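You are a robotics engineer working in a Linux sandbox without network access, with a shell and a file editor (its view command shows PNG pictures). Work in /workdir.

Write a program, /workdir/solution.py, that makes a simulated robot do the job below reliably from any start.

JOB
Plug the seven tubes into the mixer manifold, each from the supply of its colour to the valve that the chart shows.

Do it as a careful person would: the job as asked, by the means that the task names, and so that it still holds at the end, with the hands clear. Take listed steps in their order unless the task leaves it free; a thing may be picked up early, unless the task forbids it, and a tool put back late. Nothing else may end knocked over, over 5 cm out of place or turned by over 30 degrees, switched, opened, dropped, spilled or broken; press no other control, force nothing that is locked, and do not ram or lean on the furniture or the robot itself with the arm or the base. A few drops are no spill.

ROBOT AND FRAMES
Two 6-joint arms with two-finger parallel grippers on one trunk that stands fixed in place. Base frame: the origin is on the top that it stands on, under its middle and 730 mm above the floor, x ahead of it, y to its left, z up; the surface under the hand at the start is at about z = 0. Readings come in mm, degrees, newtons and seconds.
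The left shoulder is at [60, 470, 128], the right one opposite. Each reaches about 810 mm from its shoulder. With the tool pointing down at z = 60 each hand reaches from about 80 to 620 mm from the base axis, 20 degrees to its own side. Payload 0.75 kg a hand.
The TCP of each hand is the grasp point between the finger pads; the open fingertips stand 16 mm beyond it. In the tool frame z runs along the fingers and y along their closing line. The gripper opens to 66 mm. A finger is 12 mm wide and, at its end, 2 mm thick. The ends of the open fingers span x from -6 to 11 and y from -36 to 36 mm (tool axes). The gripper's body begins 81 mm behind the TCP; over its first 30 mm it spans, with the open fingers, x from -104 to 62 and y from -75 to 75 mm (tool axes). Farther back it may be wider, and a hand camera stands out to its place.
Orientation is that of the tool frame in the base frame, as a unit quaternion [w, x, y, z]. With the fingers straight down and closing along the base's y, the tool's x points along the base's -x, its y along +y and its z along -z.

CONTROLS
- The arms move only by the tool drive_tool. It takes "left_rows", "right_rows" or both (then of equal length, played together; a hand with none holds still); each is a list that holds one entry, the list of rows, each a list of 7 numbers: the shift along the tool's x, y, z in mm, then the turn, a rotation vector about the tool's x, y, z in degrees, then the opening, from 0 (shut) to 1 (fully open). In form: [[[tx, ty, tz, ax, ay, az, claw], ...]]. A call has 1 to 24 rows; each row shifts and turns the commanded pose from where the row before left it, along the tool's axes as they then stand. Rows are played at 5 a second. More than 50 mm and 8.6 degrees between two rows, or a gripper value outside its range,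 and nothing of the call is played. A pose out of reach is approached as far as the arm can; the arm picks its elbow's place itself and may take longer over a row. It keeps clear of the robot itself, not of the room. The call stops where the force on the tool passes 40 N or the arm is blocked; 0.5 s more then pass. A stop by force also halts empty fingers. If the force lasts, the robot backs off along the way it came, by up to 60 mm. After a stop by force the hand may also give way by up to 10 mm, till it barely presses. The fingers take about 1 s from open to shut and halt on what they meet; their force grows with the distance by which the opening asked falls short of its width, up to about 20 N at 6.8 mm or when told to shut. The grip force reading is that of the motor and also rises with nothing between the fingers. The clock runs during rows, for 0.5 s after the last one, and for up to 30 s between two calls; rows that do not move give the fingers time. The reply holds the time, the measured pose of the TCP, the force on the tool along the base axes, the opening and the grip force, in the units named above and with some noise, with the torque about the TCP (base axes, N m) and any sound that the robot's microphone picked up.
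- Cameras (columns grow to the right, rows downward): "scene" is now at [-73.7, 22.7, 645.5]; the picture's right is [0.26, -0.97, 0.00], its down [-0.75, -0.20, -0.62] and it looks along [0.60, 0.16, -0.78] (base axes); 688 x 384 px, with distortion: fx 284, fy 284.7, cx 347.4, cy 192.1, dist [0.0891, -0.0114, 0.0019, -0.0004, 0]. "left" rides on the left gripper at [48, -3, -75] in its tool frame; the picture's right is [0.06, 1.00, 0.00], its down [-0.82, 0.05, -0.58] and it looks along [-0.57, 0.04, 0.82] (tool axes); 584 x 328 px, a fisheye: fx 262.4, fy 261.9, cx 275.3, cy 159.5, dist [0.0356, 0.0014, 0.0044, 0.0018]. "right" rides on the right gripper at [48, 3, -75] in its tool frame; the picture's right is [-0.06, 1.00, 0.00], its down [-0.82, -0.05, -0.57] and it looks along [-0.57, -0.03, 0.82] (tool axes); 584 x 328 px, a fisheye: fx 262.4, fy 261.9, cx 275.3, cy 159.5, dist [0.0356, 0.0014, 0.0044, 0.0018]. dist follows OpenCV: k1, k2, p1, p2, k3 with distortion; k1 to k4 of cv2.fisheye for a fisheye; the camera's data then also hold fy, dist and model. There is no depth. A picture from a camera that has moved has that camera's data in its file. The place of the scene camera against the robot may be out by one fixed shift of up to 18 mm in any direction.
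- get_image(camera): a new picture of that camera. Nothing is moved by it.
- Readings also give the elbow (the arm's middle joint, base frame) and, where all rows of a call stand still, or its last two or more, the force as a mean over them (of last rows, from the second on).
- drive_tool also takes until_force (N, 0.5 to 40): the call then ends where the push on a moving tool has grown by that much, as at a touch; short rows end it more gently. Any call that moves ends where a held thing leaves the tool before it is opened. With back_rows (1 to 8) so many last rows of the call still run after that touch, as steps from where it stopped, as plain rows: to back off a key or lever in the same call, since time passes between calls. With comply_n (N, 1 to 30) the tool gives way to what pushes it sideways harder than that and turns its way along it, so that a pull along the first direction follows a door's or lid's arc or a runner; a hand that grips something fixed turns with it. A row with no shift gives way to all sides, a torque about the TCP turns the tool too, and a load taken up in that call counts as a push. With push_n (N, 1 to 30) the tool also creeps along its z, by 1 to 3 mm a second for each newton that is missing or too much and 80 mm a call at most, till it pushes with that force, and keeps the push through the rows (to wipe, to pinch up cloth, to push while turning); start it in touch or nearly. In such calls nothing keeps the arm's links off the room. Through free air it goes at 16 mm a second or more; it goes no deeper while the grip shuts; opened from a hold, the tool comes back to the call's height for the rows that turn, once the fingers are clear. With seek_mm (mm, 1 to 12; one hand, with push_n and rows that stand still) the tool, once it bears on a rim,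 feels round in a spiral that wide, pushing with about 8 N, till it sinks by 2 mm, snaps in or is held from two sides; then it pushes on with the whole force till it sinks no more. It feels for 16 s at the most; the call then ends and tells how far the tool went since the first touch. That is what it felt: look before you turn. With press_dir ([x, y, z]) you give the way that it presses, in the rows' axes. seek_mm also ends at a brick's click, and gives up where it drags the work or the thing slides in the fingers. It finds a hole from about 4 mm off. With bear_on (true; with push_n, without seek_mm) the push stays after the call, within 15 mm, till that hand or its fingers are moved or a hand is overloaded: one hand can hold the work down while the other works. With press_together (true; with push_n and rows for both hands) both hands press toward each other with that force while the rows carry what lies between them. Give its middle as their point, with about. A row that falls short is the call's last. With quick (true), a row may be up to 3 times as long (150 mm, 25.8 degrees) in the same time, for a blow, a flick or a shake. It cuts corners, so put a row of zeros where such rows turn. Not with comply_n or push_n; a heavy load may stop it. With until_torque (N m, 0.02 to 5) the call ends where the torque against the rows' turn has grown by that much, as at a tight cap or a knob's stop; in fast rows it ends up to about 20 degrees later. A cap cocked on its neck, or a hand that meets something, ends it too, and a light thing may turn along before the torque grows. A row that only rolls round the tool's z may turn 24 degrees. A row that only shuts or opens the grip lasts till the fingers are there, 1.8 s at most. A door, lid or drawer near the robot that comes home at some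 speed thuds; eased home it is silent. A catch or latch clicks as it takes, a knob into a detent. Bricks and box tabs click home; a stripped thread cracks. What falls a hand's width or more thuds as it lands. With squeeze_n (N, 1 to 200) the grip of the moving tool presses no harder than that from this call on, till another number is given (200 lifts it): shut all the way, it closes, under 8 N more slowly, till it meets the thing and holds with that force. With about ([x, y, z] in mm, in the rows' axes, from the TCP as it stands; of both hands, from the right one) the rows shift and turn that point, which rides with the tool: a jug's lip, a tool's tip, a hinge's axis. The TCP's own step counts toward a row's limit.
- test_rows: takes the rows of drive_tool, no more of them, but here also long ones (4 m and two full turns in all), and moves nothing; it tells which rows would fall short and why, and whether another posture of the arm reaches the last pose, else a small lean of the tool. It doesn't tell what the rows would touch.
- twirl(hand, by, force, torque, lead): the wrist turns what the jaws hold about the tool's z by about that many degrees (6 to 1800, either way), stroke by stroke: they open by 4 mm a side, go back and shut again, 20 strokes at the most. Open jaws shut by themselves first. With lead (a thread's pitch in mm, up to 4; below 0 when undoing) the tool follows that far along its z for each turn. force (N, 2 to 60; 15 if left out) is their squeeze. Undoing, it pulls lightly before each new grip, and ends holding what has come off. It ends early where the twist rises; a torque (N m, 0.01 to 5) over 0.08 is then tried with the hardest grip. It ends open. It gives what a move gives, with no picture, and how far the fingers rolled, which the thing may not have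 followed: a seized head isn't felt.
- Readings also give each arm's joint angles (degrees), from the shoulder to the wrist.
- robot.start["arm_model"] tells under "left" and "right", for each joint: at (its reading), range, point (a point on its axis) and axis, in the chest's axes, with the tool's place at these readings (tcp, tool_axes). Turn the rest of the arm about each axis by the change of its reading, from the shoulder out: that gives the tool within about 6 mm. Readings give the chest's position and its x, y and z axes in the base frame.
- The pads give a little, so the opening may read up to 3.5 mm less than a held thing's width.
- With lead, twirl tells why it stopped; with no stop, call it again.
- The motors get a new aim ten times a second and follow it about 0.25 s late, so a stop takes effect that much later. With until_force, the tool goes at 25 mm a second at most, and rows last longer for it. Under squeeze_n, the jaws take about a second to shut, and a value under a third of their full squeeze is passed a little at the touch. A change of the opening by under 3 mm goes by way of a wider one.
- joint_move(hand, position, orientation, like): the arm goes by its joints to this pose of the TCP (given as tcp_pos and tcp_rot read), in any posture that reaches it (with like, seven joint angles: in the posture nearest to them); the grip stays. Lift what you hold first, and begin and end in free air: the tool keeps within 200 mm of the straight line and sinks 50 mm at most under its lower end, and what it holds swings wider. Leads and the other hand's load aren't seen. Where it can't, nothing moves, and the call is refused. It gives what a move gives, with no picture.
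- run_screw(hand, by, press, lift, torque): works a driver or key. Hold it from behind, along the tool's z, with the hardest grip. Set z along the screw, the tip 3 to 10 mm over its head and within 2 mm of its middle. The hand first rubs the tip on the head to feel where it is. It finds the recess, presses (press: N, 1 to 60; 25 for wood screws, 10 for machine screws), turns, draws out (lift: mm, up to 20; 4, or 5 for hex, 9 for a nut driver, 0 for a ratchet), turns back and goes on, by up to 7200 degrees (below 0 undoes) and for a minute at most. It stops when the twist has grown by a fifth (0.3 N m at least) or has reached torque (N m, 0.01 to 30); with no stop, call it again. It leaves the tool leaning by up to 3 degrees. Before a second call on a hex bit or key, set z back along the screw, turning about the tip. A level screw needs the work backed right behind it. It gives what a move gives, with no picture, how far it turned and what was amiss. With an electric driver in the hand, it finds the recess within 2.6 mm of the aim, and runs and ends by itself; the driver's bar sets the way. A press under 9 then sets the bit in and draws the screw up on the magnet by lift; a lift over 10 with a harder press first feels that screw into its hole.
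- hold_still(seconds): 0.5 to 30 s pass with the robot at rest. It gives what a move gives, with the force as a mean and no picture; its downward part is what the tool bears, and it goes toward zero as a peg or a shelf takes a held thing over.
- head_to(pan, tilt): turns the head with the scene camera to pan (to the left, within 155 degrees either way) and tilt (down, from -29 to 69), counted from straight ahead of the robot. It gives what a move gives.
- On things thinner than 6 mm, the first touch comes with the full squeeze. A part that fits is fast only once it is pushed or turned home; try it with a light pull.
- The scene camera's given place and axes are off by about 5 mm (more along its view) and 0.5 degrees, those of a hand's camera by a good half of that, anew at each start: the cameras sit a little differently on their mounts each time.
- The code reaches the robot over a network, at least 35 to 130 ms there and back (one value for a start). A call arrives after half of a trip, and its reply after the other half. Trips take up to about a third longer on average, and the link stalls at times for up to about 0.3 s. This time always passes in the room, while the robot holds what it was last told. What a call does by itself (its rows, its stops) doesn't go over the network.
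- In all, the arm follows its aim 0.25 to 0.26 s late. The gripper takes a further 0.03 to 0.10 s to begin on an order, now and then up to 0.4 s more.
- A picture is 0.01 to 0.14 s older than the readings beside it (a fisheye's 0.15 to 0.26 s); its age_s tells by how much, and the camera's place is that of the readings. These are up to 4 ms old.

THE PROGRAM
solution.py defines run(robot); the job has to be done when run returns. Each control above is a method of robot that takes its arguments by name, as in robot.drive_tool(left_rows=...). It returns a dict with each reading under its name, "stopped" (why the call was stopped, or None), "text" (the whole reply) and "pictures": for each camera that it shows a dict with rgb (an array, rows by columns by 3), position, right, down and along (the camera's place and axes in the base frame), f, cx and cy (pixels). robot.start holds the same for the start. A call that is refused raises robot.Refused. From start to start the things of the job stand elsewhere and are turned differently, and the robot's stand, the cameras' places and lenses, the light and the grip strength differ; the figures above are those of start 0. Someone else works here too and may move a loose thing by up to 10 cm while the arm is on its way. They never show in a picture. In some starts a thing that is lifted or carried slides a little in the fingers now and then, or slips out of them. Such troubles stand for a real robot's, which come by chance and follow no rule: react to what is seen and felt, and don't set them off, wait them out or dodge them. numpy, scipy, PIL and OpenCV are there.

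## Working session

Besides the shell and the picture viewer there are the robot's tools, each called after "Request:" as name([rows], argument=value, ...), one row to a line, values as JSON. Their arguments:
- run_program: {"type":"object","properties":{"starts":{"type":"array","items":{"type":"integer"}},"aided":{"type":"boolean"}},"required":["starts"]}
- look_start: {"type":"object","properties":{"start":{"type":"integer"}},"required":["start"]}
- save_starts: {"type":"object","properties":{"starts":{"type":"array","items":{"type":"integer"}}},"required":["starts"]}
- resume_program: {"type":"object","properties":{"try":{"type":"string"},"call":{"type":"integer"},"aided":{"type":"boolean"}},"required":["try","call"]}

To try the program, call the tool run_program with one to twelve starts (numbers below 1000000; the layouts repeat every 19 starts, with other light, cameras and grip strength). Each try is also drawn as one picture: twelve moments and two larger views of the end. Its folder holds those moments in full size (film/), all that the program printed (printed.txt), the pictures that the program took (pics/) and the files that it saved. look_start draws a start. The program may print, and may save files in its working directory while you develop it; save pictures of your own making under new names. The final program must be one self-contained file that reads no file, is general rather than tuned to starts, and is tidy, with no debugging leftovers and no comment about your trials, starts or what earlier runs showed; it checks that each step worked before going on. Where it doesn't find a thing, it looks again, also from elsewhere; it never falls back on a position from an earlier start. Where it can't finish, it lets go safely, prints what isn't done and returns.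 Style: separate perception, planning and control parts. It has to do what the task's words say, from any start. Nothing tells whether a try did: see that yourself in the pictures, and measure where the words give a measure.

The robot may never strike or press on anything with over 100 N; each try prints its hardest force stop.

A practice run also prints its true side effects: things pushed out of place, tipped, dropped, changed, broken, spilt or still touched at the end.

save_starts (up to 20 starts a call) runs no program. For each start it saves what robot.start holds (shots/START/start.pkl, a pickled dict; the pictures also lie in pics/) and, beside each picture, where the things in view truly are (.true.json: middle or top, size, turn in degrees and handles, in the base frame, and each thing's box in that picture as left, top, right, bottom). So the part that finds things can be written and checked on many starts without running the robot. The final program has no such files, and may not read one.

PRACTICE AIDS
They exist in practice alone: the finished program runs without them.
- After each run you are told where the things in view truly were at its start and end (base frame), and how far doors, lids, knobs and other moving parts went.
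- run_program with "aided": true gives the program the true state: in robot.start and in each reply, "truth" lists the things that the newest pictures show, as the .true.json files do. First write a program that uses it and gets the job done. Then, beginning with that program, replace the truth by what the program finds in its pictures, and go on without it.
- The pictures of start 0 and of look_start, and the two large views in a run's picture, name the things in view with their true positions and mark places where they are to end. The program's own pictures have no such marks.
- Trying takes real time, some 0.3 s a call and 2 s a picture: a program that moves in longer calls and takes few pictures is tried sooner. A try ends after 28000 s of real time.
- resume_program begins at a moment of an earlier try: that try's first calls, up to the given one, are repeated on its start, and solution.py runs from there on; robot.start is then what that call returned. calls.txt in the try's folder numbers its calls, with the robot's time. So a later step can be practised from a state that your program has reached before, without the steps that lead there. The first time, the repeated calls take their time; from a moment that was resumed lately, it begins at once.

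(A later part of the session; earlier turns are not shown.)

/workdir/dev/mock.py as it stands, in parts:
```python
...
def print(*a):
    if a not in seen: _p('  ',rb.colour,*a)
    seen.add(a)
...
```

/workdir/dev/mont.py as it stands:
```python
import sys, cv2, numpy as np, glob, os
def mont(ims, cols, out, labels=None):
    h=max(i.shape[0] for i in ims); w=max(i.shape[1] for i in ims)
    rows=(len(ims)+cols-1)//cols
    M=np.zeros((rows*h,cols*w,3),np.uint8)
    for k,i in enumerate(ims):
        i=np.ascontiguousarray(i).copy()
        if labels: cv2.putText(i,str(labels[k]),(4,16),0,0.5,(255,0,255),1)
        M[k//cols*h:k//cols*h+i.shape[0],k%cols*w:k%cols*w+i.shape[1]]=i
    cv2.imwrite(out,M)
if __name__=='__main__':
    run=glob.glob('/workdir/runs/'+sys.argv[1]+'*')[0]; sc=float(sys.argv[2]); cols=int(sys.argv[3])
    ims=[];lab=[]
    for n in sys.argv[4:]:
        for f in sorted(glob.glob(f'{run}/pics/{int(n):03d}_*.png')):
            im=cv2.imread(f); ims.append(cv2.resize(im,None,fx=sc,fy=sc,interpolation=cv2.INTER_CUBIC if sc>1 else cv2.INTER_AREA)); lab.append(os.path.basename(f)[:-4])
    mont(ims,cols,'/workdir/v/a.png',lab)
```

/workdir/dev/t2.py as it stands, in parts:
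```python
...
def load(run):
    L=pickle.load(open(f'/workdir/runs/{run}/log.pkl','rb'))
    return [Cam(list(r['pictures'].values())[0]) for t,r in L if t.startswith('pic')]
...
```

Request:
run_program(starts=[205512,7608,7627,7646,7665,7684,7703,7722], aided=true)

```text
start 205512: the program ran to its end; ended at 492 s after 272 calls; force stops 0; side effects: none; picture: runs/062_start205512/film.png
truly, at the start (base frame, mm): brown tube middle [220.0, 338.0, 6.0]; brown plug middle [109.0, 288.0, 7.0], turned 114.0 degrees; brown plug middle [331.0, 388.0, 8.0], turned 115.0 degrees; white tube middle [267.0, -117.0, 6.0]; white plug middle [160.0, -176.0, 7.0], turned 118.0 degrees; white plug middle [374.0, -58.0, 8.0], turned 120.0 degrees; yellow tube middle [409.0, 530.0, 5.0]; yellow plug middle [287.0, 522.0, 7.0], turned 94.0 degrees; yellow plug middle [531.0, 538.0, 7.0], turned 94.0 degrees; green tube middle [329.0, 115.0, 6.0]; green plug middle [207.0, 115.0, 21.0], turned 89.0 degrees; green plug middle [453.0, 116.0, 18.0], turned 94.0 degrees; orange tube middle [315.0, 374.0, 5.0]; orange plug middle [193.0, 379.0, 7.0], turned 88.0 degrees; orange plug middle [437.0, 369.0, 7.0], turned 88.0 degrees; blue tube middle [331.0, -79.0, 5.0]
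truly, at the end (base frame, mm): brown tube middle [220.0, 338.0, 6.0]; brown plug middle [109.0, 288.0, 7.0], turned 114.0 degrees; brown plug middle [331.0, 388.0, 8.0], turned 115.0 degrees; white tube middle [265.0, -117.0, 6.0]; white plug middle [159.0, -177.0, 7.0], turned 119.0 degrees; white plug middle [372.0, -58.0, 8.0], turned 119.0 degrees; yellow tube middle [409.0, 530.0, 5.0]; yellow plug middle [287.0, 522.0, 7.0], turned 94.0 degrees; yellow plug middle [531.0, 538.0, 7.0], turned 94.0 degrees; green tube middle [367.0, 76.0, 4.0]; green plug middle [261.0, 27.0, 8.0], turned 120.0 degrees; green plug middle [468.0, 61.0, 10.0], turned 65.0 degrees; orange tube middle [315.0, 374.0, 5.0]; orange plug middle [193.0, 379.0, 7.0], turned 88.0 degrees; orange plug middle [437.0, 369.0, 7.0], turned 88.0 degrees; blue tube middle [327.0, -79.0, 5.0]

start 7608: the program ran to its end; ended at 259 s after 141 calls; force stops 0; side effects: none; picture: runs/062_start7608/film.png
truly, at the start (base frame, mm): brown tube middle [220.0, 338.0, 6.0]; brown plug middle [109.0, 288.0, 7.0], turned 114.0 degrees; brown plug middle [331.0, 388.0, 8.0], turned 115.0 degrees; white tube middle [267.0, -118.0, 6.0]; white plug middle [160.0, -176.0, 7.0], turned 118.0 degrees; white plug middle [374.0, -58.0, 8.0], turned 120.0 degrees; yellow tube middle [409.0, 530.0, 5.0]; yellow plug middle [287.0, 522.0, 7.0], turned 94.0 degrees; yellow plug middle [531.0, 538.0, 7.0], turned 94.0 degrees; green tube middle [329.0, 115.0, 6.0]; green plug middle [207.0, 115.0, 21.0], turned 89.0 degrees; green plug middle [453.0, 115.0, 18.0], turned 94.0 degrees; orange tube middle [315.0, 374.0, 5.0]; orange plug middle [193.0, 379.0, 7.0], turned 88.0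 degrees; orange plug middle [437.0, 369.0, 7.0], turned 88.0 degrees; blue tube middle [331.0, -79.0, 5.0]
truly, at the end (base frame, mm): brown tube middle [220.0, 338.0, 6.0]; brown plug middle [109.0, 288.0, 7.0], turned 114.0 degrees; brown plug middle [331.0, 388.0, 8.0], turned 115.0 degrees; white tube middle [267.0, -117.0, 6.0]; white plug middle [160.0, -176.0, 7.0], turned 119.0 degrees; white plug middle [373.0, -58.0, 8.0], turned 119.0 degrees; yellow tube middle [409.0, 530.0, 5.0]; yellow plug middle [287.0, 522.0, 7.0], turned 94.0 degrees; yellow plug middle [531.0, 538.0, 7.0], turned 94.0 degrees; green tube middle [184.0, 133.0, 9.0]; green plug middle [169.0, 255.0, 7.0], turned -172.0 degrees; green plug middle [197.0, 12.0, 7.0], turned -174.0 degrees; orange tube middle [315.0, 374.0, 5.0]; orange plug middle [193.0, 379.0, 7.0], turned 88.0 degrees; orange plug middle [437.0, 369.0, 7.0], turned 88.0 degrees; blue tube middle [329.0, -81.0, 5.0]

start 7627: the program ran to its end; ended at 276 s after 148 calls; force stops 0; side effects: none; picture: runs/062_start7627/film.png
truly, at the start (base frame, mm): brown tube middle [220.0, 338.0, 6.0]; brown plug middle [109.0, 288.0, 7.0], turned 114.0 degrees; brown plug middle [331.0, 388.0, 8.0], turned 115.0 degrees; white tube middle [267.0, -118.0, 6.0]; white plug middle [160.0, -176.0, 7.0], turned 118.0 degrees; white plug middle [374.0, -58.0, 8.0], turned 120.0 degrees; yellow tube middle [409.0, 530.0, 5.0]; yellow plug middle [287.0, 522.0, 7.0], turned 94.0 degrees; yellow plug middle [531.0, 538.0, 7.0], turned 94.0 degrees; green tube middle [329.0, 115.0, 6.0]; green plug middle [207.0, 115.0, 21.0], turned 89.0 degrees; green plug middle [453.0, 115.0, 18.0], turned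 94.0 degrees; orange tube middle [315.0, 374.0, 5.0]; orange plug middle [193.0, 379.0, 7.0], turned 88.0 degrees; orange plug middle [437.0, 369.0, 7.0], turned 88.0 degrees; blue tube middle [331.0, -79.0, 5.0]
truly, at the end (base frame, mm): brown tube middle [220.0, 338.0, 6.0]; brown plug middle [109.0, 288.0, 7.0], turned 114.0 degrees; brown plug middle [331.0, 388.0, 8.0], turned 115.0 degrees; white tube middle [267.0, -118.0, 6.0]; white plug middle [160.0, -176.0, 7.0], turned 118.0 degrees; white plug middle [374.0, -58.0, 8.0], turned 120.0 degrees; yellow tube middle [409.0, 530.0, 5.0]; yellow plug middle [287.0, 522.0, 7.0], turned 94.0 degrees; yellow plug middle [531.0, 538.0, 7.0], turned 94.0 degrees; green tube middle [183.0, 137.0, 9.0]; green plug middle [165.0, 257.0, 7.0], turned -170.0 degrees; green plug middle [199.0, 16.0, 7.0], turned -173.0 degrees; orange tube middle [315.0, 374.0, 5.0]; orange plug middle [193.0, 379.0, 7.0], turned 88.0 degrees; orange plug middle [437.0, 369.0, 7.0], turned 88.0 degrees; blue tube middle [329.0, -82.0, 5.0]

start 7646: the program ran to its end; ended at 267 s after 144 calls; force stops 0; side effects: none; picture: runs/062_start7646/film.png
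truly, at the start (base frame, mm): brown tube middle [220.0, 338.0, 6.0]; brown plug middle [109.0, 288.0, 7.0], turned 114.0 degrees; brown plug middle [331.0, 388.0, 8.0], turned 115.0 degrees; white tube middle [267.0, -118.0, 6.0]; white plug middle [160.0, -176.0, 7.0], turned 118.0 degrees; white plug middle [374.0, -58.0, 8.0], turned 120.0 degrees; yellow tube middle [409.0, 530.0, 5.0]; yellow plug middle [287.0, 522.0, 7.0], turned 94.0 degrees; yellow plug middle [531.0, 538.0, 7.0], turned 94.0 degrees; green tube middle [329.0, 115.0, 6.0]; green plug middle [207.0, 115.0, 21.0], turned 89.0 degrees; green plug middle [453.0, 115.0, 18.0], turned 94.0 degrees; orange tube middle [315.0, 374.0, 5.0]; orange plug middle [193.0, 379.0, 7.0], turned 88.0 degrees; orange plug middle [437.0, 369.0, 7.0], turned 88.0 degrees; blue tube middle [331.0, -79.0, 5.0]
truly, at the end (base frame, mm): brown tube middle [220.0, 338.0, 6.0]; brown plug middle [109.0, 288.0, 7.0], turned 114.0 degrees; brown plug middle [331.0, 388.0, 8.0], turned 115.0 degrees; white tube middle [267.0, -118.0, 6.0]; white plug middle [160.0, -176.0, 7.0], turned 118.0 degrees; white plug middle [374.0, -58.0, 8.0], turned 120.0 degrees; yellow tube middle [409.0, 530.0, 5.0]; yellow plug middle [287.0, 522.0, 7.0], turned 94.0 degrees; yellow plug middle [531.0, 538.0, 7.0], turned 94.0 degrees; green tube middle [181.0, 133.0, 9.0]; green plug middle [164.0, 254.0, 7.0], turned -171.0 degrees; green plug middle [197.0, 12.0, 7.0], turned -173.0 degrees; orange tube middle [315.0, 374.0, 5.0]; orange plug middle [193.0, 379.0, 7.0], turned 88.0 degrees; orange plug middle [437.0, 369.0, 7.0], turned 88.0 degrees; blue tube middle [330.0, -81.0, 5.0]

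start 7665: the program ran to its end; ended at 254 s after 131 calls; force stops 0; side effects: none; picture: runs/062_start7665/film.png
truly, at the start (base frame, mm): brown tube middle [220.0, 338.0, 6.0]; brown plug middle [109.0, 288.0, 7.0], turned 114.0 degrees; brown plug middle [331.0, 388.0, 8.0], turned 115.0 degrees; white tube middle [267.0, -118.0, 6.0]; white plug middle [160.0, -176.0, 7.0], turned 118.0 degrees; white plug middle [374.0, -58.0, 8.0], turned 120.0 degrees; yellow tube middle [409.0, 530.0, 5.0]; yellow plug middle [287.0, 522.0, 7.0], turned 94.0 degrees; yellow plug middle [531.0, 538.0, 7.0], turned 94.0 degrees; green tube middle [329.0, 115.0, 6.0]; green plug middle [207.0, 115.0, 21.0], turned 89.0 degrees; green plug middle [453.0, 115.0, 18.0], turned 94.0 degrees; orange tube middle [315.0, 374.0, 5.0]; orange plug middle [193.0, 379.0, 7.0], turned 88.0 degrees; orange plug middle [437.0, 369.0, 7.0], turned 88.0 degrees; blue tube middle [331.0, -79.0, 5.0]
truly, at the end (base frame, mm): brown tube middle [220.0, 338.0, 6.0]; brown plug middle [109.0, 288.0, 7.0], turned 114.0 degrees; brown plug middle [331.0, 388.0, 8.0], turned 115.0 degrees; white tube middle [267.0, -117.0, 6.0]; white plug middle [160.0, -176.0, 7.0], turned 119.0 degrees; white plug middle [373.0, -58.0, 8.0], turned 119.0 degrees; yellow tube middle [409.0, 530.0, 5.0]; yellow plug middle [287.0, 522.0, 7.0], turned 94.0 degrees; yellow plug middle [531.0, 538.0, 7.0], turned 94.0 degrees; green tube middle [184.0, 136.0, 9.0]; green plug middle [175.0, 258.0, 7.0], turned -173.0 degrees; green plug middle [189.0, 14.0, 7.0], turned -179.0 degrees; orange tube middle [315.0, 374.0, 5.0]; orange plug middle [193.0, 379.0, 7.0], turned 88.0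 degrees; orange plug middle [437.0, 369.0, 7.0], turned 88.0 degrees; blue tube middle [329.0, -80.0, 5.0]

start 7684: the program ran to its end; ended at 261 s after 140 calls; force stops 0; side effects: none; picture: runs/062_start7684/film.png
truly, at the start (base frame, mm): brown tube middle [220.0, 338.0, 6.0]; brown plug middle [109.0, 288.0, 7.0], turned 114.0 degrees; brown plug middle [331.0, 388.0, 8.0], turned 115.0 degrees; white tube middle [267.0, -118.0, 6.0]; white plug middle [160.0, -176.0, 7.0], turned 118.0 degrees; white plug middle [374.0, -58.0, 8.0], turned 120.0 degrees; yellow tube middle [409.0, 530.0, 5.0]; yellow plug middle [287.0, 522.0, 7.0], turned 94.0 degrees; yellow plug middle [531.0, 538.0, 7.0], turned 94.0 degrees; green tube middle [329.0, 115.0, 6.0]; green plug middle [207.0, 115.0, 21.0], turned 89.0 degrees; green plug middle [453.0, 115.0, 18.0], turned 94.0 degrees; orange tube middle [315.0, 374.0, 5.0]; orange plug middle [193.0, 379.0, 7.0], turned 88.0 degrees; orange plug middle [437.0, 369.0, 7.0], turned 88.0 degrees; blue tube middle [331.0, -79.0, 5.0]
truly, at the end (base frame, mm): brown tube middle [220.0, 338.0, 6.0]; brown plug middle [109.0, 288.0, 7.0], turned 114.0 degrees; brown plug middle [331.0, 388.0, 8.0], turned 115.0 degrees; white tube middle [264.0, -117.0, 6.0]; white plug middle [158.0, -177.0, 7.0], turned 120.0 degrees; white plug middle [370.0, -57.0, 8.0], turned 119.0 degrees; yellow tube middle [409.0, 530.0, 5.0]; yellow plug middle [287.0, 522.0, 7.0], turned 94.0 degrees; yellow plug middle [531.0, 538.0, 7.0], turned 94.0 degrees; green tube middle [183.0, 136.0, 9.0]; green plug middle [169.0, 257.0, 7.0], turned -172.0 degrees; green plug middle [196.0, 15.0, 7.0], turned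 -174.0 degrees; orange tube middle [315.0, 374.0, 5.0]; orange plug middle [193.0, 379.0, 7.0], turned 88.0 degrees; orange plug middle [437.0, 369.0, 7.0], turned 88.0 degrees; blue tube middle [326.0, -79.0, 5.0]

start 7703: the program ran to its end; ended at 258 s after 142 calls; force stops 0; side effects: none; picture: runs/062_start7703/film.png
truly, at the start (base frame, mm): brown tube middle [220.0, 338.0, 6.0]; brown plug middle [109.0, 288.0, 7.0], turned 114.0 degrees; brown plug middle [331.0, 388.0, 8.0], turned 115.0 degrees; white tube middle [267.0, -118.0, 6.0]; white plug middle [160.0, -176.0, 7.0], turned 118.0 degrees; white plug middle [374.0, -58.0, 8.0], turned 120.0 degrees; yellow tube middle [409.0, 530.0, 5.0]; yellow plug middle [287.0, 522.0, 7.0], turned 94.0 degrees; yellow plug middle [531.0, 538.0, 7.0], turned 94.0 degrees; green tube middle [329.0, 115.0, 6.0]; green plug middle [207.0, 115.0, 21.0], turned 89.0 degrees; green plug middle [453.0, 115.0, 18.0], turned 94.0 degrees; orange tube middle [315.0, 374.0, 5.0]; orange plug middle [193.0, 379.0, 7.0], turned 88.0 degrees; orange plug middle [437.0, 369.0, 7.0], turned 88.0 degrees; blue tube middle [331.0, -79.0, 5.0]
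truly, at the end (base frame, mm): brown tube middle [220.0, 338.0, 6.0]; brown plug middle [109.0, 288.0, 7.0], turned 114.0 degrees; brown plug middle [331.0, 388.0, 8.0], turned 115.0 degrees; white tube middle [267.0, -118.0, 6.0]; white plug middle [160.0, -176.0, 7.0], turned 118.0 degrees; white plug middle [374.0, -58.0, 8.0], turned 120.0 degrees; yellow tube middle [409.0, 530.0, 5.0]; yellow plug middle [287.0, 522.0, 7.0], turned 94.0 degrees; yellow plug middle [531.0, 538.0, 7.0], turned 94.0 degrees; green tube middle [181.0, 135.0, 9.0]; green plug middle [162.0, 256.0, 7.0], turned -170.0 degrees; green plug middle [198.0, 14.0, 7.0], turned -173.0 degrees; orange tube middle [315.0, 374.0, 5.0]; orange plug middle [193.0, 379.0, 7.0], turned 88.0 degrees; orange plug middle [437.0, 369.0, 7.0], turned 88.0 degrees; blue tube middle [329.0, -82.0, 5.0]

start 7722: the program ran to its end; ended at 309 s after 170 calls; force stops 0; side effects: none; picture: runs/062_start7722/film.png
truly, at the start (base frame, mm): brown tube middle [220.0, 338.0, 6.0]; brown plug middle [109.0, 288.0, 7.0], turned 114.0 degrees; brown plug middle [331.0, 388.0, 8.0], turned 115.0 degrees; white tube middle [267.0, -118.0, 6.0]; white plug middle [160.0, -176.0, 7.0], turned 118.0 degrees; white plug middle [374.0, -58.0, 8.0], turned 120.0 degrees; yellow tube middle [409.0, 530.0, 5.0]; yellow plug middle [287.0, 522.0, 7.0], turned 94.0 degrees; yellow plug middle [531.0, 538.0, 7.0], turned 94.0 degrees; green tube middle [329.0, 115.0, 6.0]; green plug middle [207.0, 115.0, 21.0], turned 89.0 degrees; green plug middle [453.0, 115.0, 18.0], turned 94.0 degrees; orange tube middle [315.0, 374.0, 5.0]; orange plug middle [193.0, 379.0, 7.0], turned 88.0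 degrees; orange plug middle [437.0, 369.0, 7.0], turned 88.0 degrees; blue tube middle [331.0, -79.0, 5.0]
truly, at the end (base frame, mm): brown tube middle [220.0, 338.0, 6.0]; brown plug middle [109.0, 288.0, 7.0], turned 114.0 degrees; brown plug middle [331.0, 388.0, 8.0], turned 115.0 degrees; white tube middle [267.0, -122.0, 8.0]; white plug middle [146.0, -109.0, 8.0], turned -95.0 degrees; white plug middle [388.0, -137.0, 8.0], turned -98.0 degrees; yellow tube middle [409.0, 530.0, 5.0]; yellow plug middle [287.0, 522.0, 7.0], turned 94.0 degrees; yellow plug middle [531.0, 538.0, 7.0], turned 94.0 degrees; green tube middle [186.0, 138.0, 8.0]; green plug middle [169.0, 259.0, 7.0], turned -169.0 degrees; green plug middle [195.0, 16.0, 7.0], turned -176.0 degrees; orange tube middle [315.0, 374.0, 5.0]; orange plug middle [193.0, 379.0, 7.0], turned 88.0 degrees; orange plug middle [437.0, 369.0, 7.0], turned 88.0 degrees; blue tube middle [328.0, -82.0, 5.0]
```

```bash
cd /workdir; grep -l INJECTED runs/062*/printed.txt; grep -v -e track_manifold -e '] cal ' runs/062_start205512/printed.txt | cut -c1-260 | grep -v '^ *$'; echo; grep -v -e track_manifold -e '] cal ' runs/062_start7722/printed.txt | cut -c1-220 | grep -v '^ *$'
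```

```text
runs/062_start205512/printed.txt
runs/062_start7627/printed.txt
runs/062_start7646/printed.txt
runs/062_start7703/printed.txt
[42 82] pinned green [-74.7 -77.6 -28.4] [ 75.3 -75.  -26.4]
[42 82] pinned green [-74.7 -77.6 -28.4] [ 75.3 -75.  -26.4]
[42 82] fit_plug [15, 16] green [217.8 113.5  18.6] pin [-9.8 -0.5  1.7] score 0.75 err [ 7.8 -1.7 -1.9] tilt 100/105
[42 82] fit_plug [15, 16] green [459.2 113.5  14.3] pin [10.   0.5  0.5] score 0.75 err [ 9.2 -2.4 -3.5] tilt 93/102
[42 82] pinned green [-76.4 -78.9 -32.5] [ 75.7 -73.2 -31.8]
[42 82] plan_swing green lever (np.float64(62.0), 15) grip [224.3 113.5  17. ] out [264.2 -17.3  23. ]
[50 92] heard: thud
[50 92] plan_lever 62.0 -1 M [339.8 190.   33.8] [-1.   0.3 -2.1]
[87 156] lies_on ('blue', 'green', False)
[87 156] pinned green [  22.2 -140.7  -33.2] [ 76.2 -96.2 -31.8]
[87 156] pinned green [  22.2 -140.7  -33.2] [ 76.2 -96.2 -31.8]
[87 156] fit_plug [19, 20] green [260.4 -25.7  12. ] pin [-7.8 -6.3 -0.2] score 0.73 err [ 8.1 -1.6 -2.1] tilt 89/97
[87 156] fit_plug [19, 20] green [449.  119.6   7.3] pin [ 8.2  5.7 -0.6] score 0.67 err [ 9.4 -1.7 -2.9] tilt 86/101
[87 156] pinned green [  21.1 -141.2  -33.2] [ 76.5 -95.2 -32.2]
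[87 156] plan_swing green lever [-50. -45.] grip [447.  118.1  17. ] out [470.9  41.8  22.5]
[100 174] plan_lever -50.0 -1 M [339.8 190.   33.8] [-1.   0.3 -2.1]
[121 202] INJECTED high lever
[135 241] SETBACK ['__exit__', 'gripping', 'grip', 'play'] the left arm fell short: out of reach [  45.    49.     0.    53.1    1.9   71.1 -123.3]
Setback: the left arm fell short: out of reach.
[150 270] lies_on ('blue', 'green', False)
[150 270] pinned green [  28.9 -141.4  -31.9] [  76.2 -131.8  -24.7]
[150 270] pinned green [  28.9 -141.4  -31.9] [  76.2 -131.8  -24.7]
[151 275] plan_lever -25.0 -1.0 M [356.3 188.2  33. ] [-0.8  0.2 -0.8]
[184 332] cleared
[190 342] lies_on ('blue', 'green', False)
[190 342] pinned green [  29.6 -141.1  -31.8] [  75.9 -129.5  -30. ]
[190 342] pinned green [  29.6 -141.1  -31.8] [  75.9 -129.5  -30. ]
[190 342] fit_plug [33, 34] green [275.1  17.8   5.3] pin [-8.3 -5.4 -0.8] score 0.76 err [ 6.6 -0.9 -2.9] tilt 85/90
[190 342] fit_plug [33, 34] green [480.5  75.2   8.3] pin [ 9.5 -2.2  2.2] score 0.66 err [ 8.3 -1.5 -1.1] tilt 103/100
[190 342] pinned green [  29.6 -141.1  -31.8] [  75.9 -129.5  -30. ]
[190 342] plan_swing green lever [-50. -45.] grip [469.4  72.1  17. ] out [462.7  53.6  23. ]
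[198 353] plan_lever -50.0 -1 M [362.4 216.5  32.9] [-0.8  0.1 -0.7]
[220 415] lies_on ('blue', 'green', False)
[220 415] pinned green [  39.4 -141.2  -31.8] [  76.3 -139.1  -27. ]
[220 415] pinned green [  39.4 -141.2  -31.8] [  76.3 -139.1  -27. ]
[220 415] fit_plug [37, 38] green [270.9  26.4   5.6] pin [-8.6 -5.  -0.7] score 0.75 err [ 6.4 -1.1 -2.6] tilt 86/91
[220 415] fit_plug [37, 38] green [472.4  60.3   8.2] pin [ 8.7 -4.6  1.9] score 0.65 err [ 8.  -2.1 -0.3] tilt 101/98
[220 415] pinned green [  39.4 -141.2  -31.8] [  76.3 -139.1  -27. ]
[220 415] plan_swing green lever [-50. -45.] grip [466.5  59.3  17. ] out [466.1  52.5  23. ]
[230 427] SETBACK ['shift', 'unpin', 'swing_out', 'take_tube'] the fingers missed the green tube [  44.2   56.     0.    39.5    2.    88.1 -129.5]
Setback: the fingers missed the green tube.
[239 445] pinned green [  41.7 -141.3  -31.8] [  74.9 -138.5  -28.4]
[239 445] pinned green [  41.7 -141.3  -31.8] [  74.9 -138.5  -28.4]
[239 445] fit_plug [41, 42] green [270.2  27.    5.7] pin [-8.6 -5.  -0.7] score 0.76 err [ 6.7 -1.5 -2.5] tilt 86/91
[239 445] fit_plug [41, 42] green [472.7  60.9   7.2] pin [ 9.  -4.3  0.2] score 0.66 err [ 7.4 -1.4 -2.8] tilt 91/99
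[239 445] pinned green [  41.7 -141.3  -31.8] [  74.9 -138.5  -28.4]
[239 445] plan_swing green lever [-50. -45.] grip [466.8  59.9  17. ] out [466.1  52.6  23. ]
[247 454] SETBACK ['shift', 'unpin', 'swing_out', 'take_tube'] the fingers missed the green tube [  44.3   55.7    0.    40.2    2.3   87.5 -129.5]
Setback: the fingers missed the green tube.
[255 470] lies_on ('blue', 'green', False)
[255 470] plan_carry green grip [450.2  62.9  41.5] z [  0.   0. -10.] release [164.1  69.4  23. ] over 198
[268 484] SETBACK ['lay_out', 'shift', 'carry', 'take_tube'] the fingers missed the green tube [45.4 50.   0.  47.3  1.9 86.1 33.9]
Setback: the fingers missed the green tube.
[272 492] real 474.2790389060974

[42 80] pinned green [-75.5 -77.6 -28. ] [ 71.5 -74.9 -25.2]
[42 80] pinned green [-75.5 -77.6 -28. ] [ 71.5 -74.9 -25.2]
[42 80] fit_plug [15, 16] green [218.1 113.2  20.7] pin [-9.8 -0.5  2.2] score 0.71 err [ 8.2 -1.9  0.4] tilt 102/105
[42 80] fit_plug [15, 16] green [459.1 112.1  16.4] pin [10.   0.5  0.5] score 0.74 err [ 9.1 -2.8 -1.5] tilt 93/102
[42 80] pinned green [-74.5 -78.8 -33.3] [ 75.3 -73.6 -32.9]
[42 80] plan_swing green lever (np.float64(62.0), 15) grip [224.6 113.2  17. ] out [263.9 -17.8  23. ]
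[49 89] plan_lever 62.0 -1 M [340.3 189.4  34.7] [-1.   0.1 -2.3]
[81 147] lies_on ('blue', 'green', False)
[81 147] pinned green [  18.6 -140.3  -34.3] [ 76.1 -94.  -31.7]
[81 147] pinned green [  18.6 -140.3  -34.3] [ 76.1 -94.  -31.7]
[81 147] fit_plug [19, 20] green [263.5 -26.8  12.9] pin [-7.3 -6.8  0.1] score 0.73 err [ 8.3 -1.8 -0.1] tilt 91/95
[81 147] fit_plug [19, 20] green [450.9 116.1  11. ] pin [ 8.6  5.1 -0.2] score 0.68 err [ 7.5 -2.4  0.9] tilt 89/100
[81 147] pinned green [  26.4 -140.2  -34.3] [ 75.3 -99.9 -33.4]
[81 147] plan_swing green lever [-50. -45.] grip [448.9 114.6  17. ] out [469.5  41.7  22.5]
[91 162] plan_lever -50.0 -1 M [340.3 189.4  34.7] [-1.   0.1 -2.3]
[116 221] cleared
[121 229] lies_on ('blue', 'green', True)
[126 239] lies_on ('white', 'blue', True)
[130 243] plan_carry white grip [ 270.5 -119.3   21. ] z [  0.   0. -10.] release [ 268.6 -119.4   23. ] over 120
[155 283] lies_on ('blue', 'green', False)
[155 283] plan_carry green grip [363.5  10.6  17. ] z [  0.   0. -10.] release [191.5 131.8  23. ] over 126
[170 308] real 295.6643364429474
```

View /workdir/runs/062_start205512/film.png

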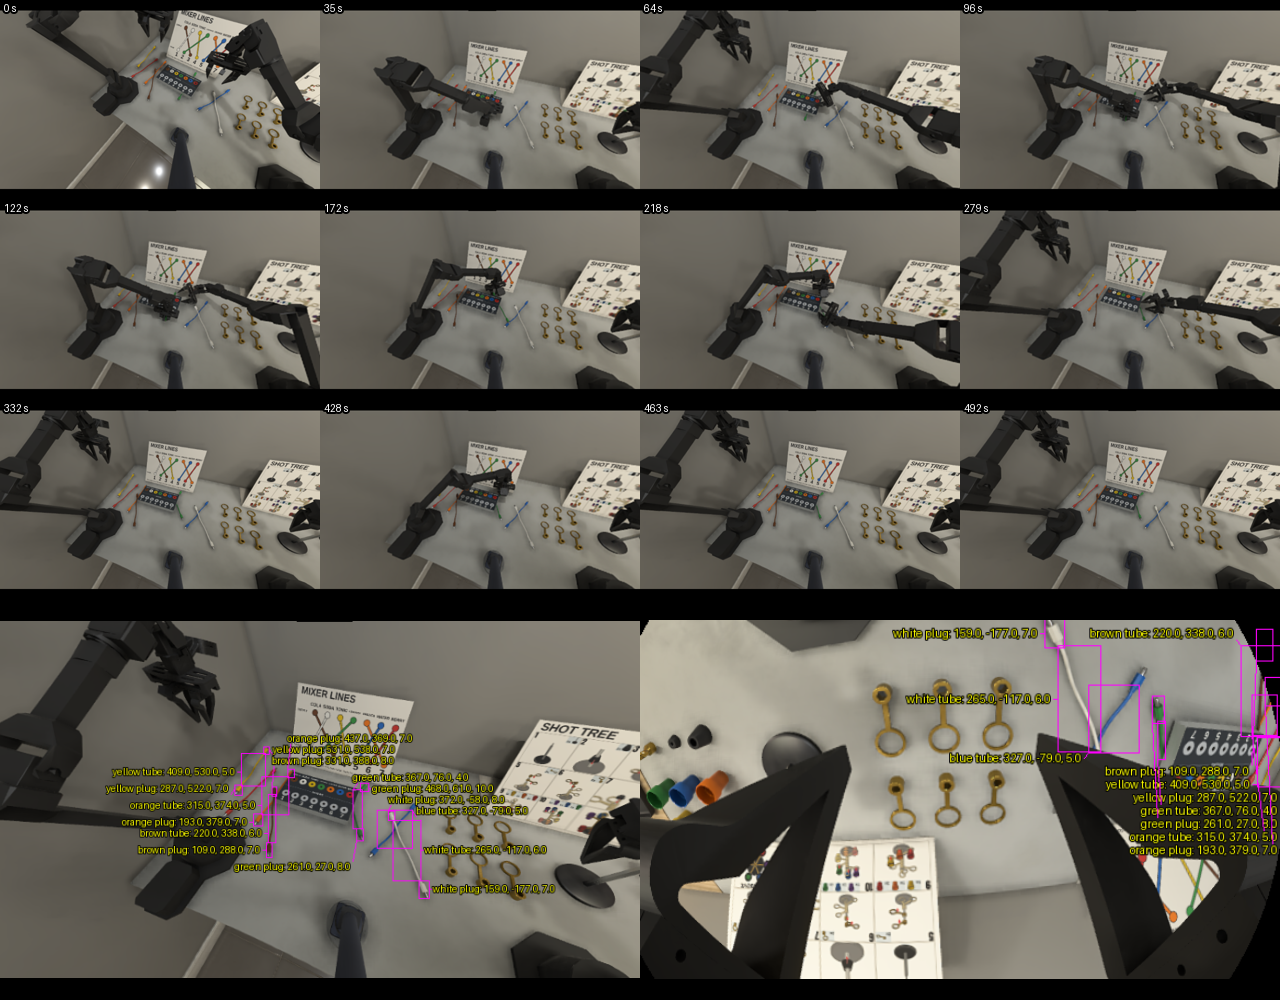

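```bash
cd /workdir; cat dev/pp.py; ls runs/062_start205512/pics | tail -30; sed -n '222,272p' runs/062_start205512/calls.txt | cut -c1-200
```

```text
# pp.py COLS run n n n ... : montage of a run's own pictures
import sys,glob,cv2
sys.path.append('/workdir/dev')
from mont import mont
ims=[];lab=[]
for n in sys.argv[3:]:
    for f in glob.glob(f'/workdir/runs/{sys.argv[2]}/pics/{int(n):03d}_*.png'):
        im=cv2.imread(f); im=cv2.resize(im[110:290,190:490],(500,300),interpolation=cv2.INTER_CUBIC) if 'scene' in f else im[:300,40:540]
        ims.append(im); lab.append(f.split('/')[-1][:-4])
mont(ims,int(sys.argv[1]),'/workdir/v/a.png',lab)
223_left.json
223_left.png
225_left.json
225_left.png
251_scene.json
251_scene.png
254_left.json
254_left.png
256_left.json
256_left.png
258_left.json
258_left.png
271_scene.json
271_scene.png
274_left.json
274_left.png
276_left.json
276_left.png
278_left.json
278_left.png
289_scene.json
289_scene.png
291_left.json
291_left.png
293_left.json
293_left.png
295_left.json
295_left.png
311_scene.json
311_scene.png
222 418.6 s get_image
223 420.0 s drive_tool
224 421.2 s drive_tool
225 422.1 s drive_tool
226 423.1 s drive_tool
227 423.9 s drive_tool
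228 424.7 s drive_tool
229 425.5 s drive_tool
230 426.8 s drive_tool
231 428.0 s drive_tool
232 429.6 s drive_tool
233 435.1 s drive_tool
234 435.2 s get_image
235 442.0 s drive_tool
236 443.0 s drive_tool
237 443.1 s get_image
238 444.8 s drive_tool
239 445.1 s get_image
240 447.9 s drive_tool
241 448.1 s get_image
242 449.5 s drive_tool
243 450.7 s drive_tool
244 451.5 s drive_tool
245 452.4 s drive_tool
246 453.2 s drive_tool
247 454.4 s drive_tool
248 455.6 s drive_tool
249 457.3 s drive_tool
250 462.7 s drive_tool
251 462.9 s get_image
252 467.9 s drive_tool
253 468.0 s get_image
254 469.7 s drive_tool
255 469.8 s get_image
256 473.2 s drive_tool
257 473.3 s get_image
258 474.6 s drive_tool
259 476.0 s drive_tool
260 476.9 s drive_tool
261 477.7 s drive_tool
262 478.5 s drive_tool
263 479.3 s drive_tool
264 480.2 s drive_tool
265 481.0 s drive_tool
266 481.9 s drive_tool
267 482.8 s drive_tool
268 484.0 s drive_tool
269 485.4 s drive_tool
270 487.1 s drive_tool
271 491.5 s drive_tool
272 491.6 s get_image
```

```bash
cd /workdir; cat > dev/t90.py <<'EOF'
import pickle,sys,numpy as np
np.set_printoptions(precision=1,suppress=True,linewidth=200)
D=pickle.load(open(sys.argv[1]+'/log.pkl','rb'))
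a,b=int(sys.argv[2]),int(sys.argv[3])
for m in D['moves']:
    if a<=m[1]<=b: print(m[0][0],m[1],'q',m[3],'F',m[7],'w',m[9],'err',m[10],'trim',m[6])
EOF
python3 dev/t90.py runs/062_start205512 222 272; python3 dev/t90.py runs/062_start205512 88 140
```

```text
l 223 q [  44.1   55.5   37.4    2.4   90.6 -128.6] F [ 1.  -1.1  1.7] w 27.9 err [-0.8  0.1 -2.9] trim [ 1.9 -1.8  5.5]
l 224 q [  44.2   55.9   39.1    2.4   88.3 -128.6] F [ 0.5 -0.7  1. ] w 27.9 err [-0.5 -0.2 -0.1] trim [ 2.5 -1.9  7.8]
l 225 q [  44.2   55.9   39.3    2.4   88.2 -128.6] F [ 0.4 -0.2  0.8] w 27.9 err [-0.8 -0.3 -0.6] trim [ 2.5 -1.9  7.8]
l 226 q [  44.2   55.9   39.4    2.4   88.1 -128.6] F [ 0.9 -0.3  0.3] w 27.9 err [-0.8 -0.2 -0.4] trim [ 2.5 -1.9  7.8]
l 227 q [  44.2   56.    39.6    2.4   87.9 -128.6] F [ 0.9 -0.2  2.2] w 27.9 err [-0.7 -0.1 -1.3] trim [ 2.5 -1.9  7.8]
l 228 q [  44.1   56.    39.4    2.4   88.  -128.7] F [-0.6  0.   3.3] w 27.9 err [-0.7  0.  -1.1] trim [ 2.5 -1.9  7.8]
l 229 q [  44.1   56.    39.6    2.5   87.8 -128.7] F [-0.9  0.2  5.9] w 27.7 err [-0.7 -0.1 -0.6] trim [ 2.5 -1.9  7.8]
l 230 q [  44.2   56.1   39.4    2.1   88.2 -129.5] F [-4.5  5.5  6.5] w 17.6 err [-0.7  0.8 -0.6] trim [ 2.5 -1.9  7.8]
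l 231 q [  44.1   55.8   39.9    2.4   87.7 -128.8] F [-1.7  1.7  5.9] w 27.3 err [-0.1  1.  -0.5] trim [ 2.5 -1.9  7.8]
l 232 q [  44.1   56.2   31.1    2.4   96.7 -128.5] F [-3.   3.3 -1.2] w 27.7 err [-0.7  0.6 -8.8] trim [ 2.5 -1.9  7.8]
l 233 q [ -3.7 -23.8  93.6   2.4 112.6  -5.8] F [-0.2  0.1 -2.3] w 27.7 err [-3.4 -1.7  0.8] trim [0. 0. 0.]
l 236 q [  63.1   36.6   51.9  -28.6   93.5 -118.2] F [-3.3  5.9 -2.1] w 65.7 err [-3.5 -0.  -6.7] trim [0. 0. 0.]
l 238 q [  57.8   12.3   90.7  -24.9   61.7 -107.3] F [ 3.7 -4.   0.5] w 65.7 err [-2.2  0.6 -6.7] trim [0. 0. 0.]
l 240 q [  44.1   54.4   33.9    2.1   94.5 -128.6] F [-2.2  3.7  0.9] w 27.7 err [ 0.3  0.6 -5.7] trim [0. 0. 0.]
l 242 q [  44.2   54.4   39.8    2.4   89.2 -128.5] F [0.2 0.  2.5] w 27.7 err [-3.2  0.9 -4.3] trim [-0.2 -0.5  4.6]
l 243 q [  44.2   55.8   39.7    2.4   88.2 -128.6] F [-0.6  0.1  1.2] w 27.7 err [-2.4 -0.2 -2.1] trim [ 2.3 -1.2  8.1]
l 244 q [  44.2   55.8   39.9    2.4   87.9 -128.6] F [ 2.2 -1.6  0.8] w 27.7 err [-1.8 -0.2 -2.1] trim [ 2.3 -1.2  8.1]
l 245 q [  44.2   55.8   39.8    2.4   87.9 -128.6] F [ 1.7 -1.   4.1] w 27.7 err [-1.8 -0.3 -1.8] trim [ 2.3 -1.2  8.1]
l 246 q [  44.2   55.8   39.8    2.4   87.9 -128.6] F [-0.1 -1.3  5.4] w 27.7 err [-1.8 -0.3 -1.4] trim [ 2.3 -1.2  8.1]
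l 247 q [  44.2   55.7   40.1    2.3   87.6 -129.5] F [-0.1  0.7  8.1] w 17.8 err [-1.9 -0.6 -1.5] trim [ 2.3 -1.2  8.1]
l 248 q [  44.1   55.6   40.3    2.2   88.  -128.7] F [-4.2  4.8  4. ] w 27.3 err [-2.2  1.9 -1.3] trim [ 2.3 -1.2  8.1]
l 249 q [  44.1   56.2   31.     2.5   96.7 -128.6] F [-2.5  2.1 -1.3] w 27.7 err [-1.  -0.3 -9.2] trim [ 2.3 -1.2  8.1]
l 250 q [ -3.3 -23.6  93.3   2.3 112.6  -5.6] F [ 0.  -0.2 -2. ] w 27.7 err [-2.  -2.8  1.2] trim [0. 0. 0.]
l 252 q [48.6  9.1 91.  24.3 73.1 43. ] F [-3.   2.9 -0.8] w 65.7 err [-1.7 -1.  -5.2] trim [0. 0. 0.]
l 254 q [ 56.1  33.2  52.4  12.7 100.4  59.5] F [-4.5  5.5 -1.1] w 65.7 err [-0.3  0.  -6.7] trim [0. 0. 0.]
l 256 q [45.1 48.7 40.4  2.  93.7 33.8] F [-5.2  4.5 -1.4] w 19.5 err [ 0.6  0.7 -7.4] trim [0. 0. 0.]
l 258 q [45.1 48.6 45.7  2.  89.  33.8] F [ 1.  -0.4  1.6] w 19.5 err [-1.6  2.1 -1.9] trim [-0.5 -0.5  5.9]
l 259 q [45.4 49.8 46.4  2.  87.1 33.9] F [0.6 0.2 1.6] w 19.5 err [-1.8 -0.8 -0.8] trim [ 0.7 -2.2  7.5]
l 260 q [45.4 49.8 46.4  2.  87.1 34. ] F [ 0.2 -0.4  2.4] w 19.5 err [-1.8 -0.9 -0.8] trim [ 0.7 -2.2  7.5]
l 261 q [45.4 49.8 46.4  2.  87.  33.9] F [ 0.6 -0.5  2. ] w 19.5 err [-1.7 -0.9 -0.6] trim [ 0.7 -2.2  7.5]
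l 262 q [45.4 49.7 46.7  1.9 86.8 34. ] F [ 0.6 -0.1  1.9] w 19.5 err [-1.8 -0.9 -0.5] trim [ 0.7 -2.2  7.5]
l 263 q [45.3 49.8 46.8  2.  86.8 33.9] F [1.2 0.1 1.7] w 19.5 err [-1.9 -0.6 -0.6] trim [ 0.7 -2.2  7.5]
l 264 q [45.4 49.9 46.6  2.  86.8 33.9] F [ 1.5 -0.5  1.9] w 19.5 err [-1.8 -0.9 -0.6] trim [ 0.7 -2.2  7.5]
l 265 q [45.4 49.9 46.7  2.  86.8 33.9] F [-0.4  0.2  1.9] w 19.5 err [-2.1 -0.6 -1.3] trim [ 0.7 -2.2  7.5]
l 266 q [45.4 49.9 46.8  2.  86.7 33.9] F [ 0.3 -0.4  0.7] w 19.5 err [-2.1 -0.5 -1.2] trim [ 0.7 -2.2  7.5]
l 267 q [45.4 49.9 47.2  1.8 86.3 34. ] F [ 2.3 -1.2  1.3] w 19.5 err [-2.4 -0.3 -2.4] trim [ 0.7 -2.2  7.5]
l 268 q [45.4 50.  47.3  1.9 86.1 33.9] F [ 2.4 -1.6  0.5] w 0.0 err [-2.3 -0.7 -3.5] trim [ 0.7 -2.2  7.5]
l 269 q [45.4 50.  47.4  2.  86.4 33.9] F [-0.7  0.8 -0.5] w 30.0 err [-3.6  0.4 -4.8] trim [ 0.7 -2.2  7.5]
l 270 q [45.4 50.3 38.3  1.8 95.6 34. ] F [-2.9  2.8 -1.6] w 30.0 err [-1.8 -0.6 -9.2] trim [ 0.7 -2.2  7.5]
l 271 q [ -3.5 -23.8  93.7   1.9 112.4  -5.9] F [ 0.4  0.  -2.2] w 30.0 err [-3.  -0.7  0.5] trim [0. 0. 0.]
l 89 q [  41.2   37.6   64.5    2.3   80.5 -103.2] F [-0.1  0.2  1.5] w 27.5 err [-0.1 -1.3 -1.8] trim [0. 0. 0.]
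l 91 q [  41.3   39.1   67.6    2.1   75.8 -103.3] F [ 0.7 -0.7  1.4] w 27.5 err [-0.5 -0.4  0. ] trim [0.1 1.  1.5]
l 92 q [  41.1   40.3   68.6    2.2   73.6 -103.6] F [ 1.  -0.7  0.6] w 27.5 err [ 0.8 -0.   0.9] trim [0.4 1.4 1.4]
l 93 q [  41.1   40.4   68.5    2.2   73.7 -103.5] F [ 0.8 -0.5  1.5] w 27.5 err [ 0.8 -0.1  0.8] trim [0.4 1.4 1.4]
l 94 q [  41.1   40.4   68.9    2.2   73.4 -103.5] F [ 0.8 -2.   1.2] w 27.5 err [0.3 0.4 0. ] trim [0.4 1.4 1.4]
l 95 q [  41.1   40.3   68.9    2.2   73.3 -103.7] F [0.2 0.2 1.8] w 27.5 err [0.2 0.5 0.2] trim [0.4 1.4 1.4]
l 96 q [  41.1   40.4   69.1    2.2   73.1 -103.7] F [0.2 0.  1.3] w 27.5 err [ 0.4  1.1 -0.4] trim [0.4 1.4 1.4]
l 97 q [  41.1   40.3   69.2    2.2   73.  -103.7] F [-0.4 -1.2  1.3] w 27.5 err [ 0.3  1.2 -0.1] trim [0.4 1.4 1.4]
l 98 q [  41.1   40.5   69.1    2.2   73.  -103.7] F [ 1.4 -0.6  2.1] w 27.5 err [ 0.4  1.  -0.2] trim [0.4 1.4 1.4]
l 99 q [  41.1   40.5   69.1    2.2   73.  -103.7] F [0.8 0.1 5.9] w 27.5 err [0.4 1.  0.2] trim [0.4 1.4 1.4]
l 100 q [  41.1   40.5   69.2    2.    72.8 -103.6] F [0.1 0.2 6.7] w 13.7 err [0.9 0.4 0.2] trim [0.4 1.4 1.4]
r 102 q [  81.1   22.5  111.9  -99.6   30.6 -145.5] F [-1.4 -3.1  2. ] w 65.9 err [-0.3 -0.5  3.3] trim [0. 0. 0.]
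r 103 q [  78.3   29.4  105.3 -102.7   28.7 -144.2] F [-0.7 -4.1  0.9] w 65.9 err [-0.5  0.3  1. ] trim [ 0.2  0.4 -2.7]
r 104 q [  78.3   29.5  105.3 -102.9   28.7 -144.1] F [-1.2 -2.7  1.3] w 65.9 err [-0.5  0.7  1. ] trim [ 0.2  0.4 -2.7]
r 105 q [  78.2   29.6  105.3 -103.2   28.6 -144. ] F [-1.6 -4.4  2.2] w 65.9 err [0.2 0.6 1.3] trim [ 0.2  0.4 -2.7]
r 106 q [  78.2   29.6  105.2 -102.8   28.7 -144.3] F [-1.2 -2.3  1.3] w 65.9 err [0.6 0.3 1.7] trim [ 0.2  0.4 -2.7]
r 107 q [  78.1   29.6  105.2 -103.1   28.6 -144. ] F [-0.9 -3.4  1.4] w 65.9 err [0.7 0.7 2.1] trim [ 0.2  0.4 -2.7]
r 108 q [  78.2   29.7  105.1 -102.8   28.6 -144.2] F [-1.1 -1.4  1. ] w 65.9 err [0.7 1.  2.8] trim [ 0.2  0.4 -2.7]
r 109 q [  78.    29.7  105.2 -103.7   28.5 -143.3] F [-0.3 -1.4  1.1] w 65.9 err [1.5 1.1 3.5] trim [ 0.2  0.4 -2.7]
r 110 q [  78.    29.8  105.2 -103.    28.8 -143.8] F [ 0.4 -0.8  0.9] w 65.9 err [ 2.4 -0.5  2.1] trim [ 0.2  0.4 -2.7]
r 111 q [  78.1   29.9  105.1 -103.    28.9 -144. ] F [ 0.1 -1.1  1. ] w 65.9 err [ 2.4 -0.1  2.8] trim [ 0.2  0.4 -2.7]
r 112 q [  78.1   30.   105.2 -103.3   29.  -143.5] F [-0.1 -0.3  1.6] w 65.9 err [ 2.6 -0.1  3. ] trim [ 0.2  0.4 -2.7]
r 113 q [  78.1   30.1  105.1 -103.4   29.1 -143.4] F [-0.4 -0.8  0.7] w 65.9 err [2.5 0.1 2.8] trim [ 0.2  0.4 -2.7]
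r 114 q [  78.1   30.2  105.2 -104.2   29.2 -142.6] F [-0.1 -0.2  0.8] w 65.9 err [2.5 0.6 3.2] trim [ 0.2  0.4 -2.7]
r 115 q [  78.1   30.1  105.2 -104.2   29.1 -142.7] F [0.  1.5 1.1] w 65.9 err [2.5 0.5 3.6] trim [ 0.2  0.4 -2.7]
r 116 q [  78.1   30.3  105.2 -104.4   29.3 -142.3] F [0.3 0.7 2.1] w 65.9 err [2.5 0.4 3. ] trim [ 0.2  0.4 -2.7]
r 117 q [  78.1   30.3  105.3 -104.8   29.3 -141.9] F [1.2 0.9 1. ] w 65.9 err [2.5 0.1 2.8] trim [ 0.2  0.4 -2.7]
r 118 q [  78.1   30.4  105.3 -104.9   29.3 -141.8] F [-0.6 -0.1  2.6] w 65.9 err [2.4 0.1 2.8] trim [ 0.2  0.4 -2.7]
r 119 q [  78.1   30.4  105.3 -104.6   29.3 -142. ] F [1.3 1.3 4.5] w 65.1 err [ 2.3 -0.1  2.8] trim [ 0.2  0.4 -2.7]
r 120 q [  78.1   30.5  105.3 -104.5   29.3 -142. ] F [0.8 2.4 2.4] w 65.3 err [ 2.3 -0.1  3.3] trim [ 0.2  0.4 -2.7]
r 121 q [  78.1   30.4  105.3 -104.4   29.3 -142.1] F [0.8 2.4 5.3] w 65.3 err [ 2.3 -0.1  3.9] trim [ 0.2  0.4 -2.7]
r 122 q [  78.1   30.   105.3 -102.9   28.5 -143.8] F [ 0.6  1.1 -2.6] w 65.9 err [ 0.9 -0.3  0.2] trim [ 0.2  0.4 -2.7]
r 123 q [  76.8   31.   103.1 -101.6   27.9 -146.2] F [-1.4 -6.6  0.1] w 65.9 err [ 6.4 -2.8  1.6] trim [ 0.2  0.4 -2.7]
r 124 q [  76.8   31.3  102.7 -101.1   28.  -146.7] F [-2.2 -6.9  0.1] w 65.9 err [ 5.9 -2.7  0.7] trim [ 0.2  0.4 -2.7]
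r 125 q [  76.6   31.4  102.5 -101.2   27.7 -146.8] F [-2.4 -7.5  0.4] w 65.9 err [ 6.1 -2.9 -0. ] trim [ 0.2  0.4 -2.7]
r 126 q [  76.6   31.5  102.3 -100.8   27.7 -147.2] F [-2.3 -8.1  0.6] w 65.9 err [ 5.5 -3.4 -0.3] trim [ 0.2  0.4 -2.7]
r 127 q [  76.5   31.7  102.  -100.1   27.6 -148.4] F [ -4.6 -10.7   1.2] w 65.9 err [ 5.  -3.8 -0.7] trim [ 0.2  0.4 -2.7]
r 128 q [  72.7   30.4  106.1 -108.9   26.7 -101.3] F [ 2.7 -3.5 -0.9] w 65.5 err [16.6 -8.5 -0.3] trim [ 0.2  0.4 -2.7]
l 129 q [  44.3   48.5   54.1    1.7   73.3 -120.5] F [-21.9  24.5   9.5] w 13.7 err [-2.4 16.2 -6.3] trim [0.4 1.4 1.4]
r 130 q [  75.2   31.7  102.2 -101.4   28.1 -147.3] F [ 1.  -7.7  1.5] w 65.9 err [17.5 -9.9 -0.7] trim [ 0.2  0.4 -2.7]
r 131 q [  81.    21.   111.3  -95.5   30.4 -150.3] F [ 0.1  3.5 -2.6] w 65.9 err [ 1.1 -0.5  0.4] trim [ 0.2  0.4 -2.7]
r 133 q [ 47.7 -31.5 104.9  -0.4 104.9  48.9] F [ 0.2  1.1 -2. ] w 65.9 err [-4.2 -3.8  4. ] trim [0. 0. 0.]
l 137 q [ -3.6 -24.2  94.    2.1 112.   -5.6] F [-0.3  0.  -2.2] w 27.7 err [-3.2 -0.7  0.3] trim [0. 0. 0.]
l 140 q [  52.8   12.5   83.8  -17.1   85.6 -132.1] F [-2.   3.3 -1.5] w 65.7 err [-3.1 -0.1 -5.9] trim [0. 0. 0.]
```

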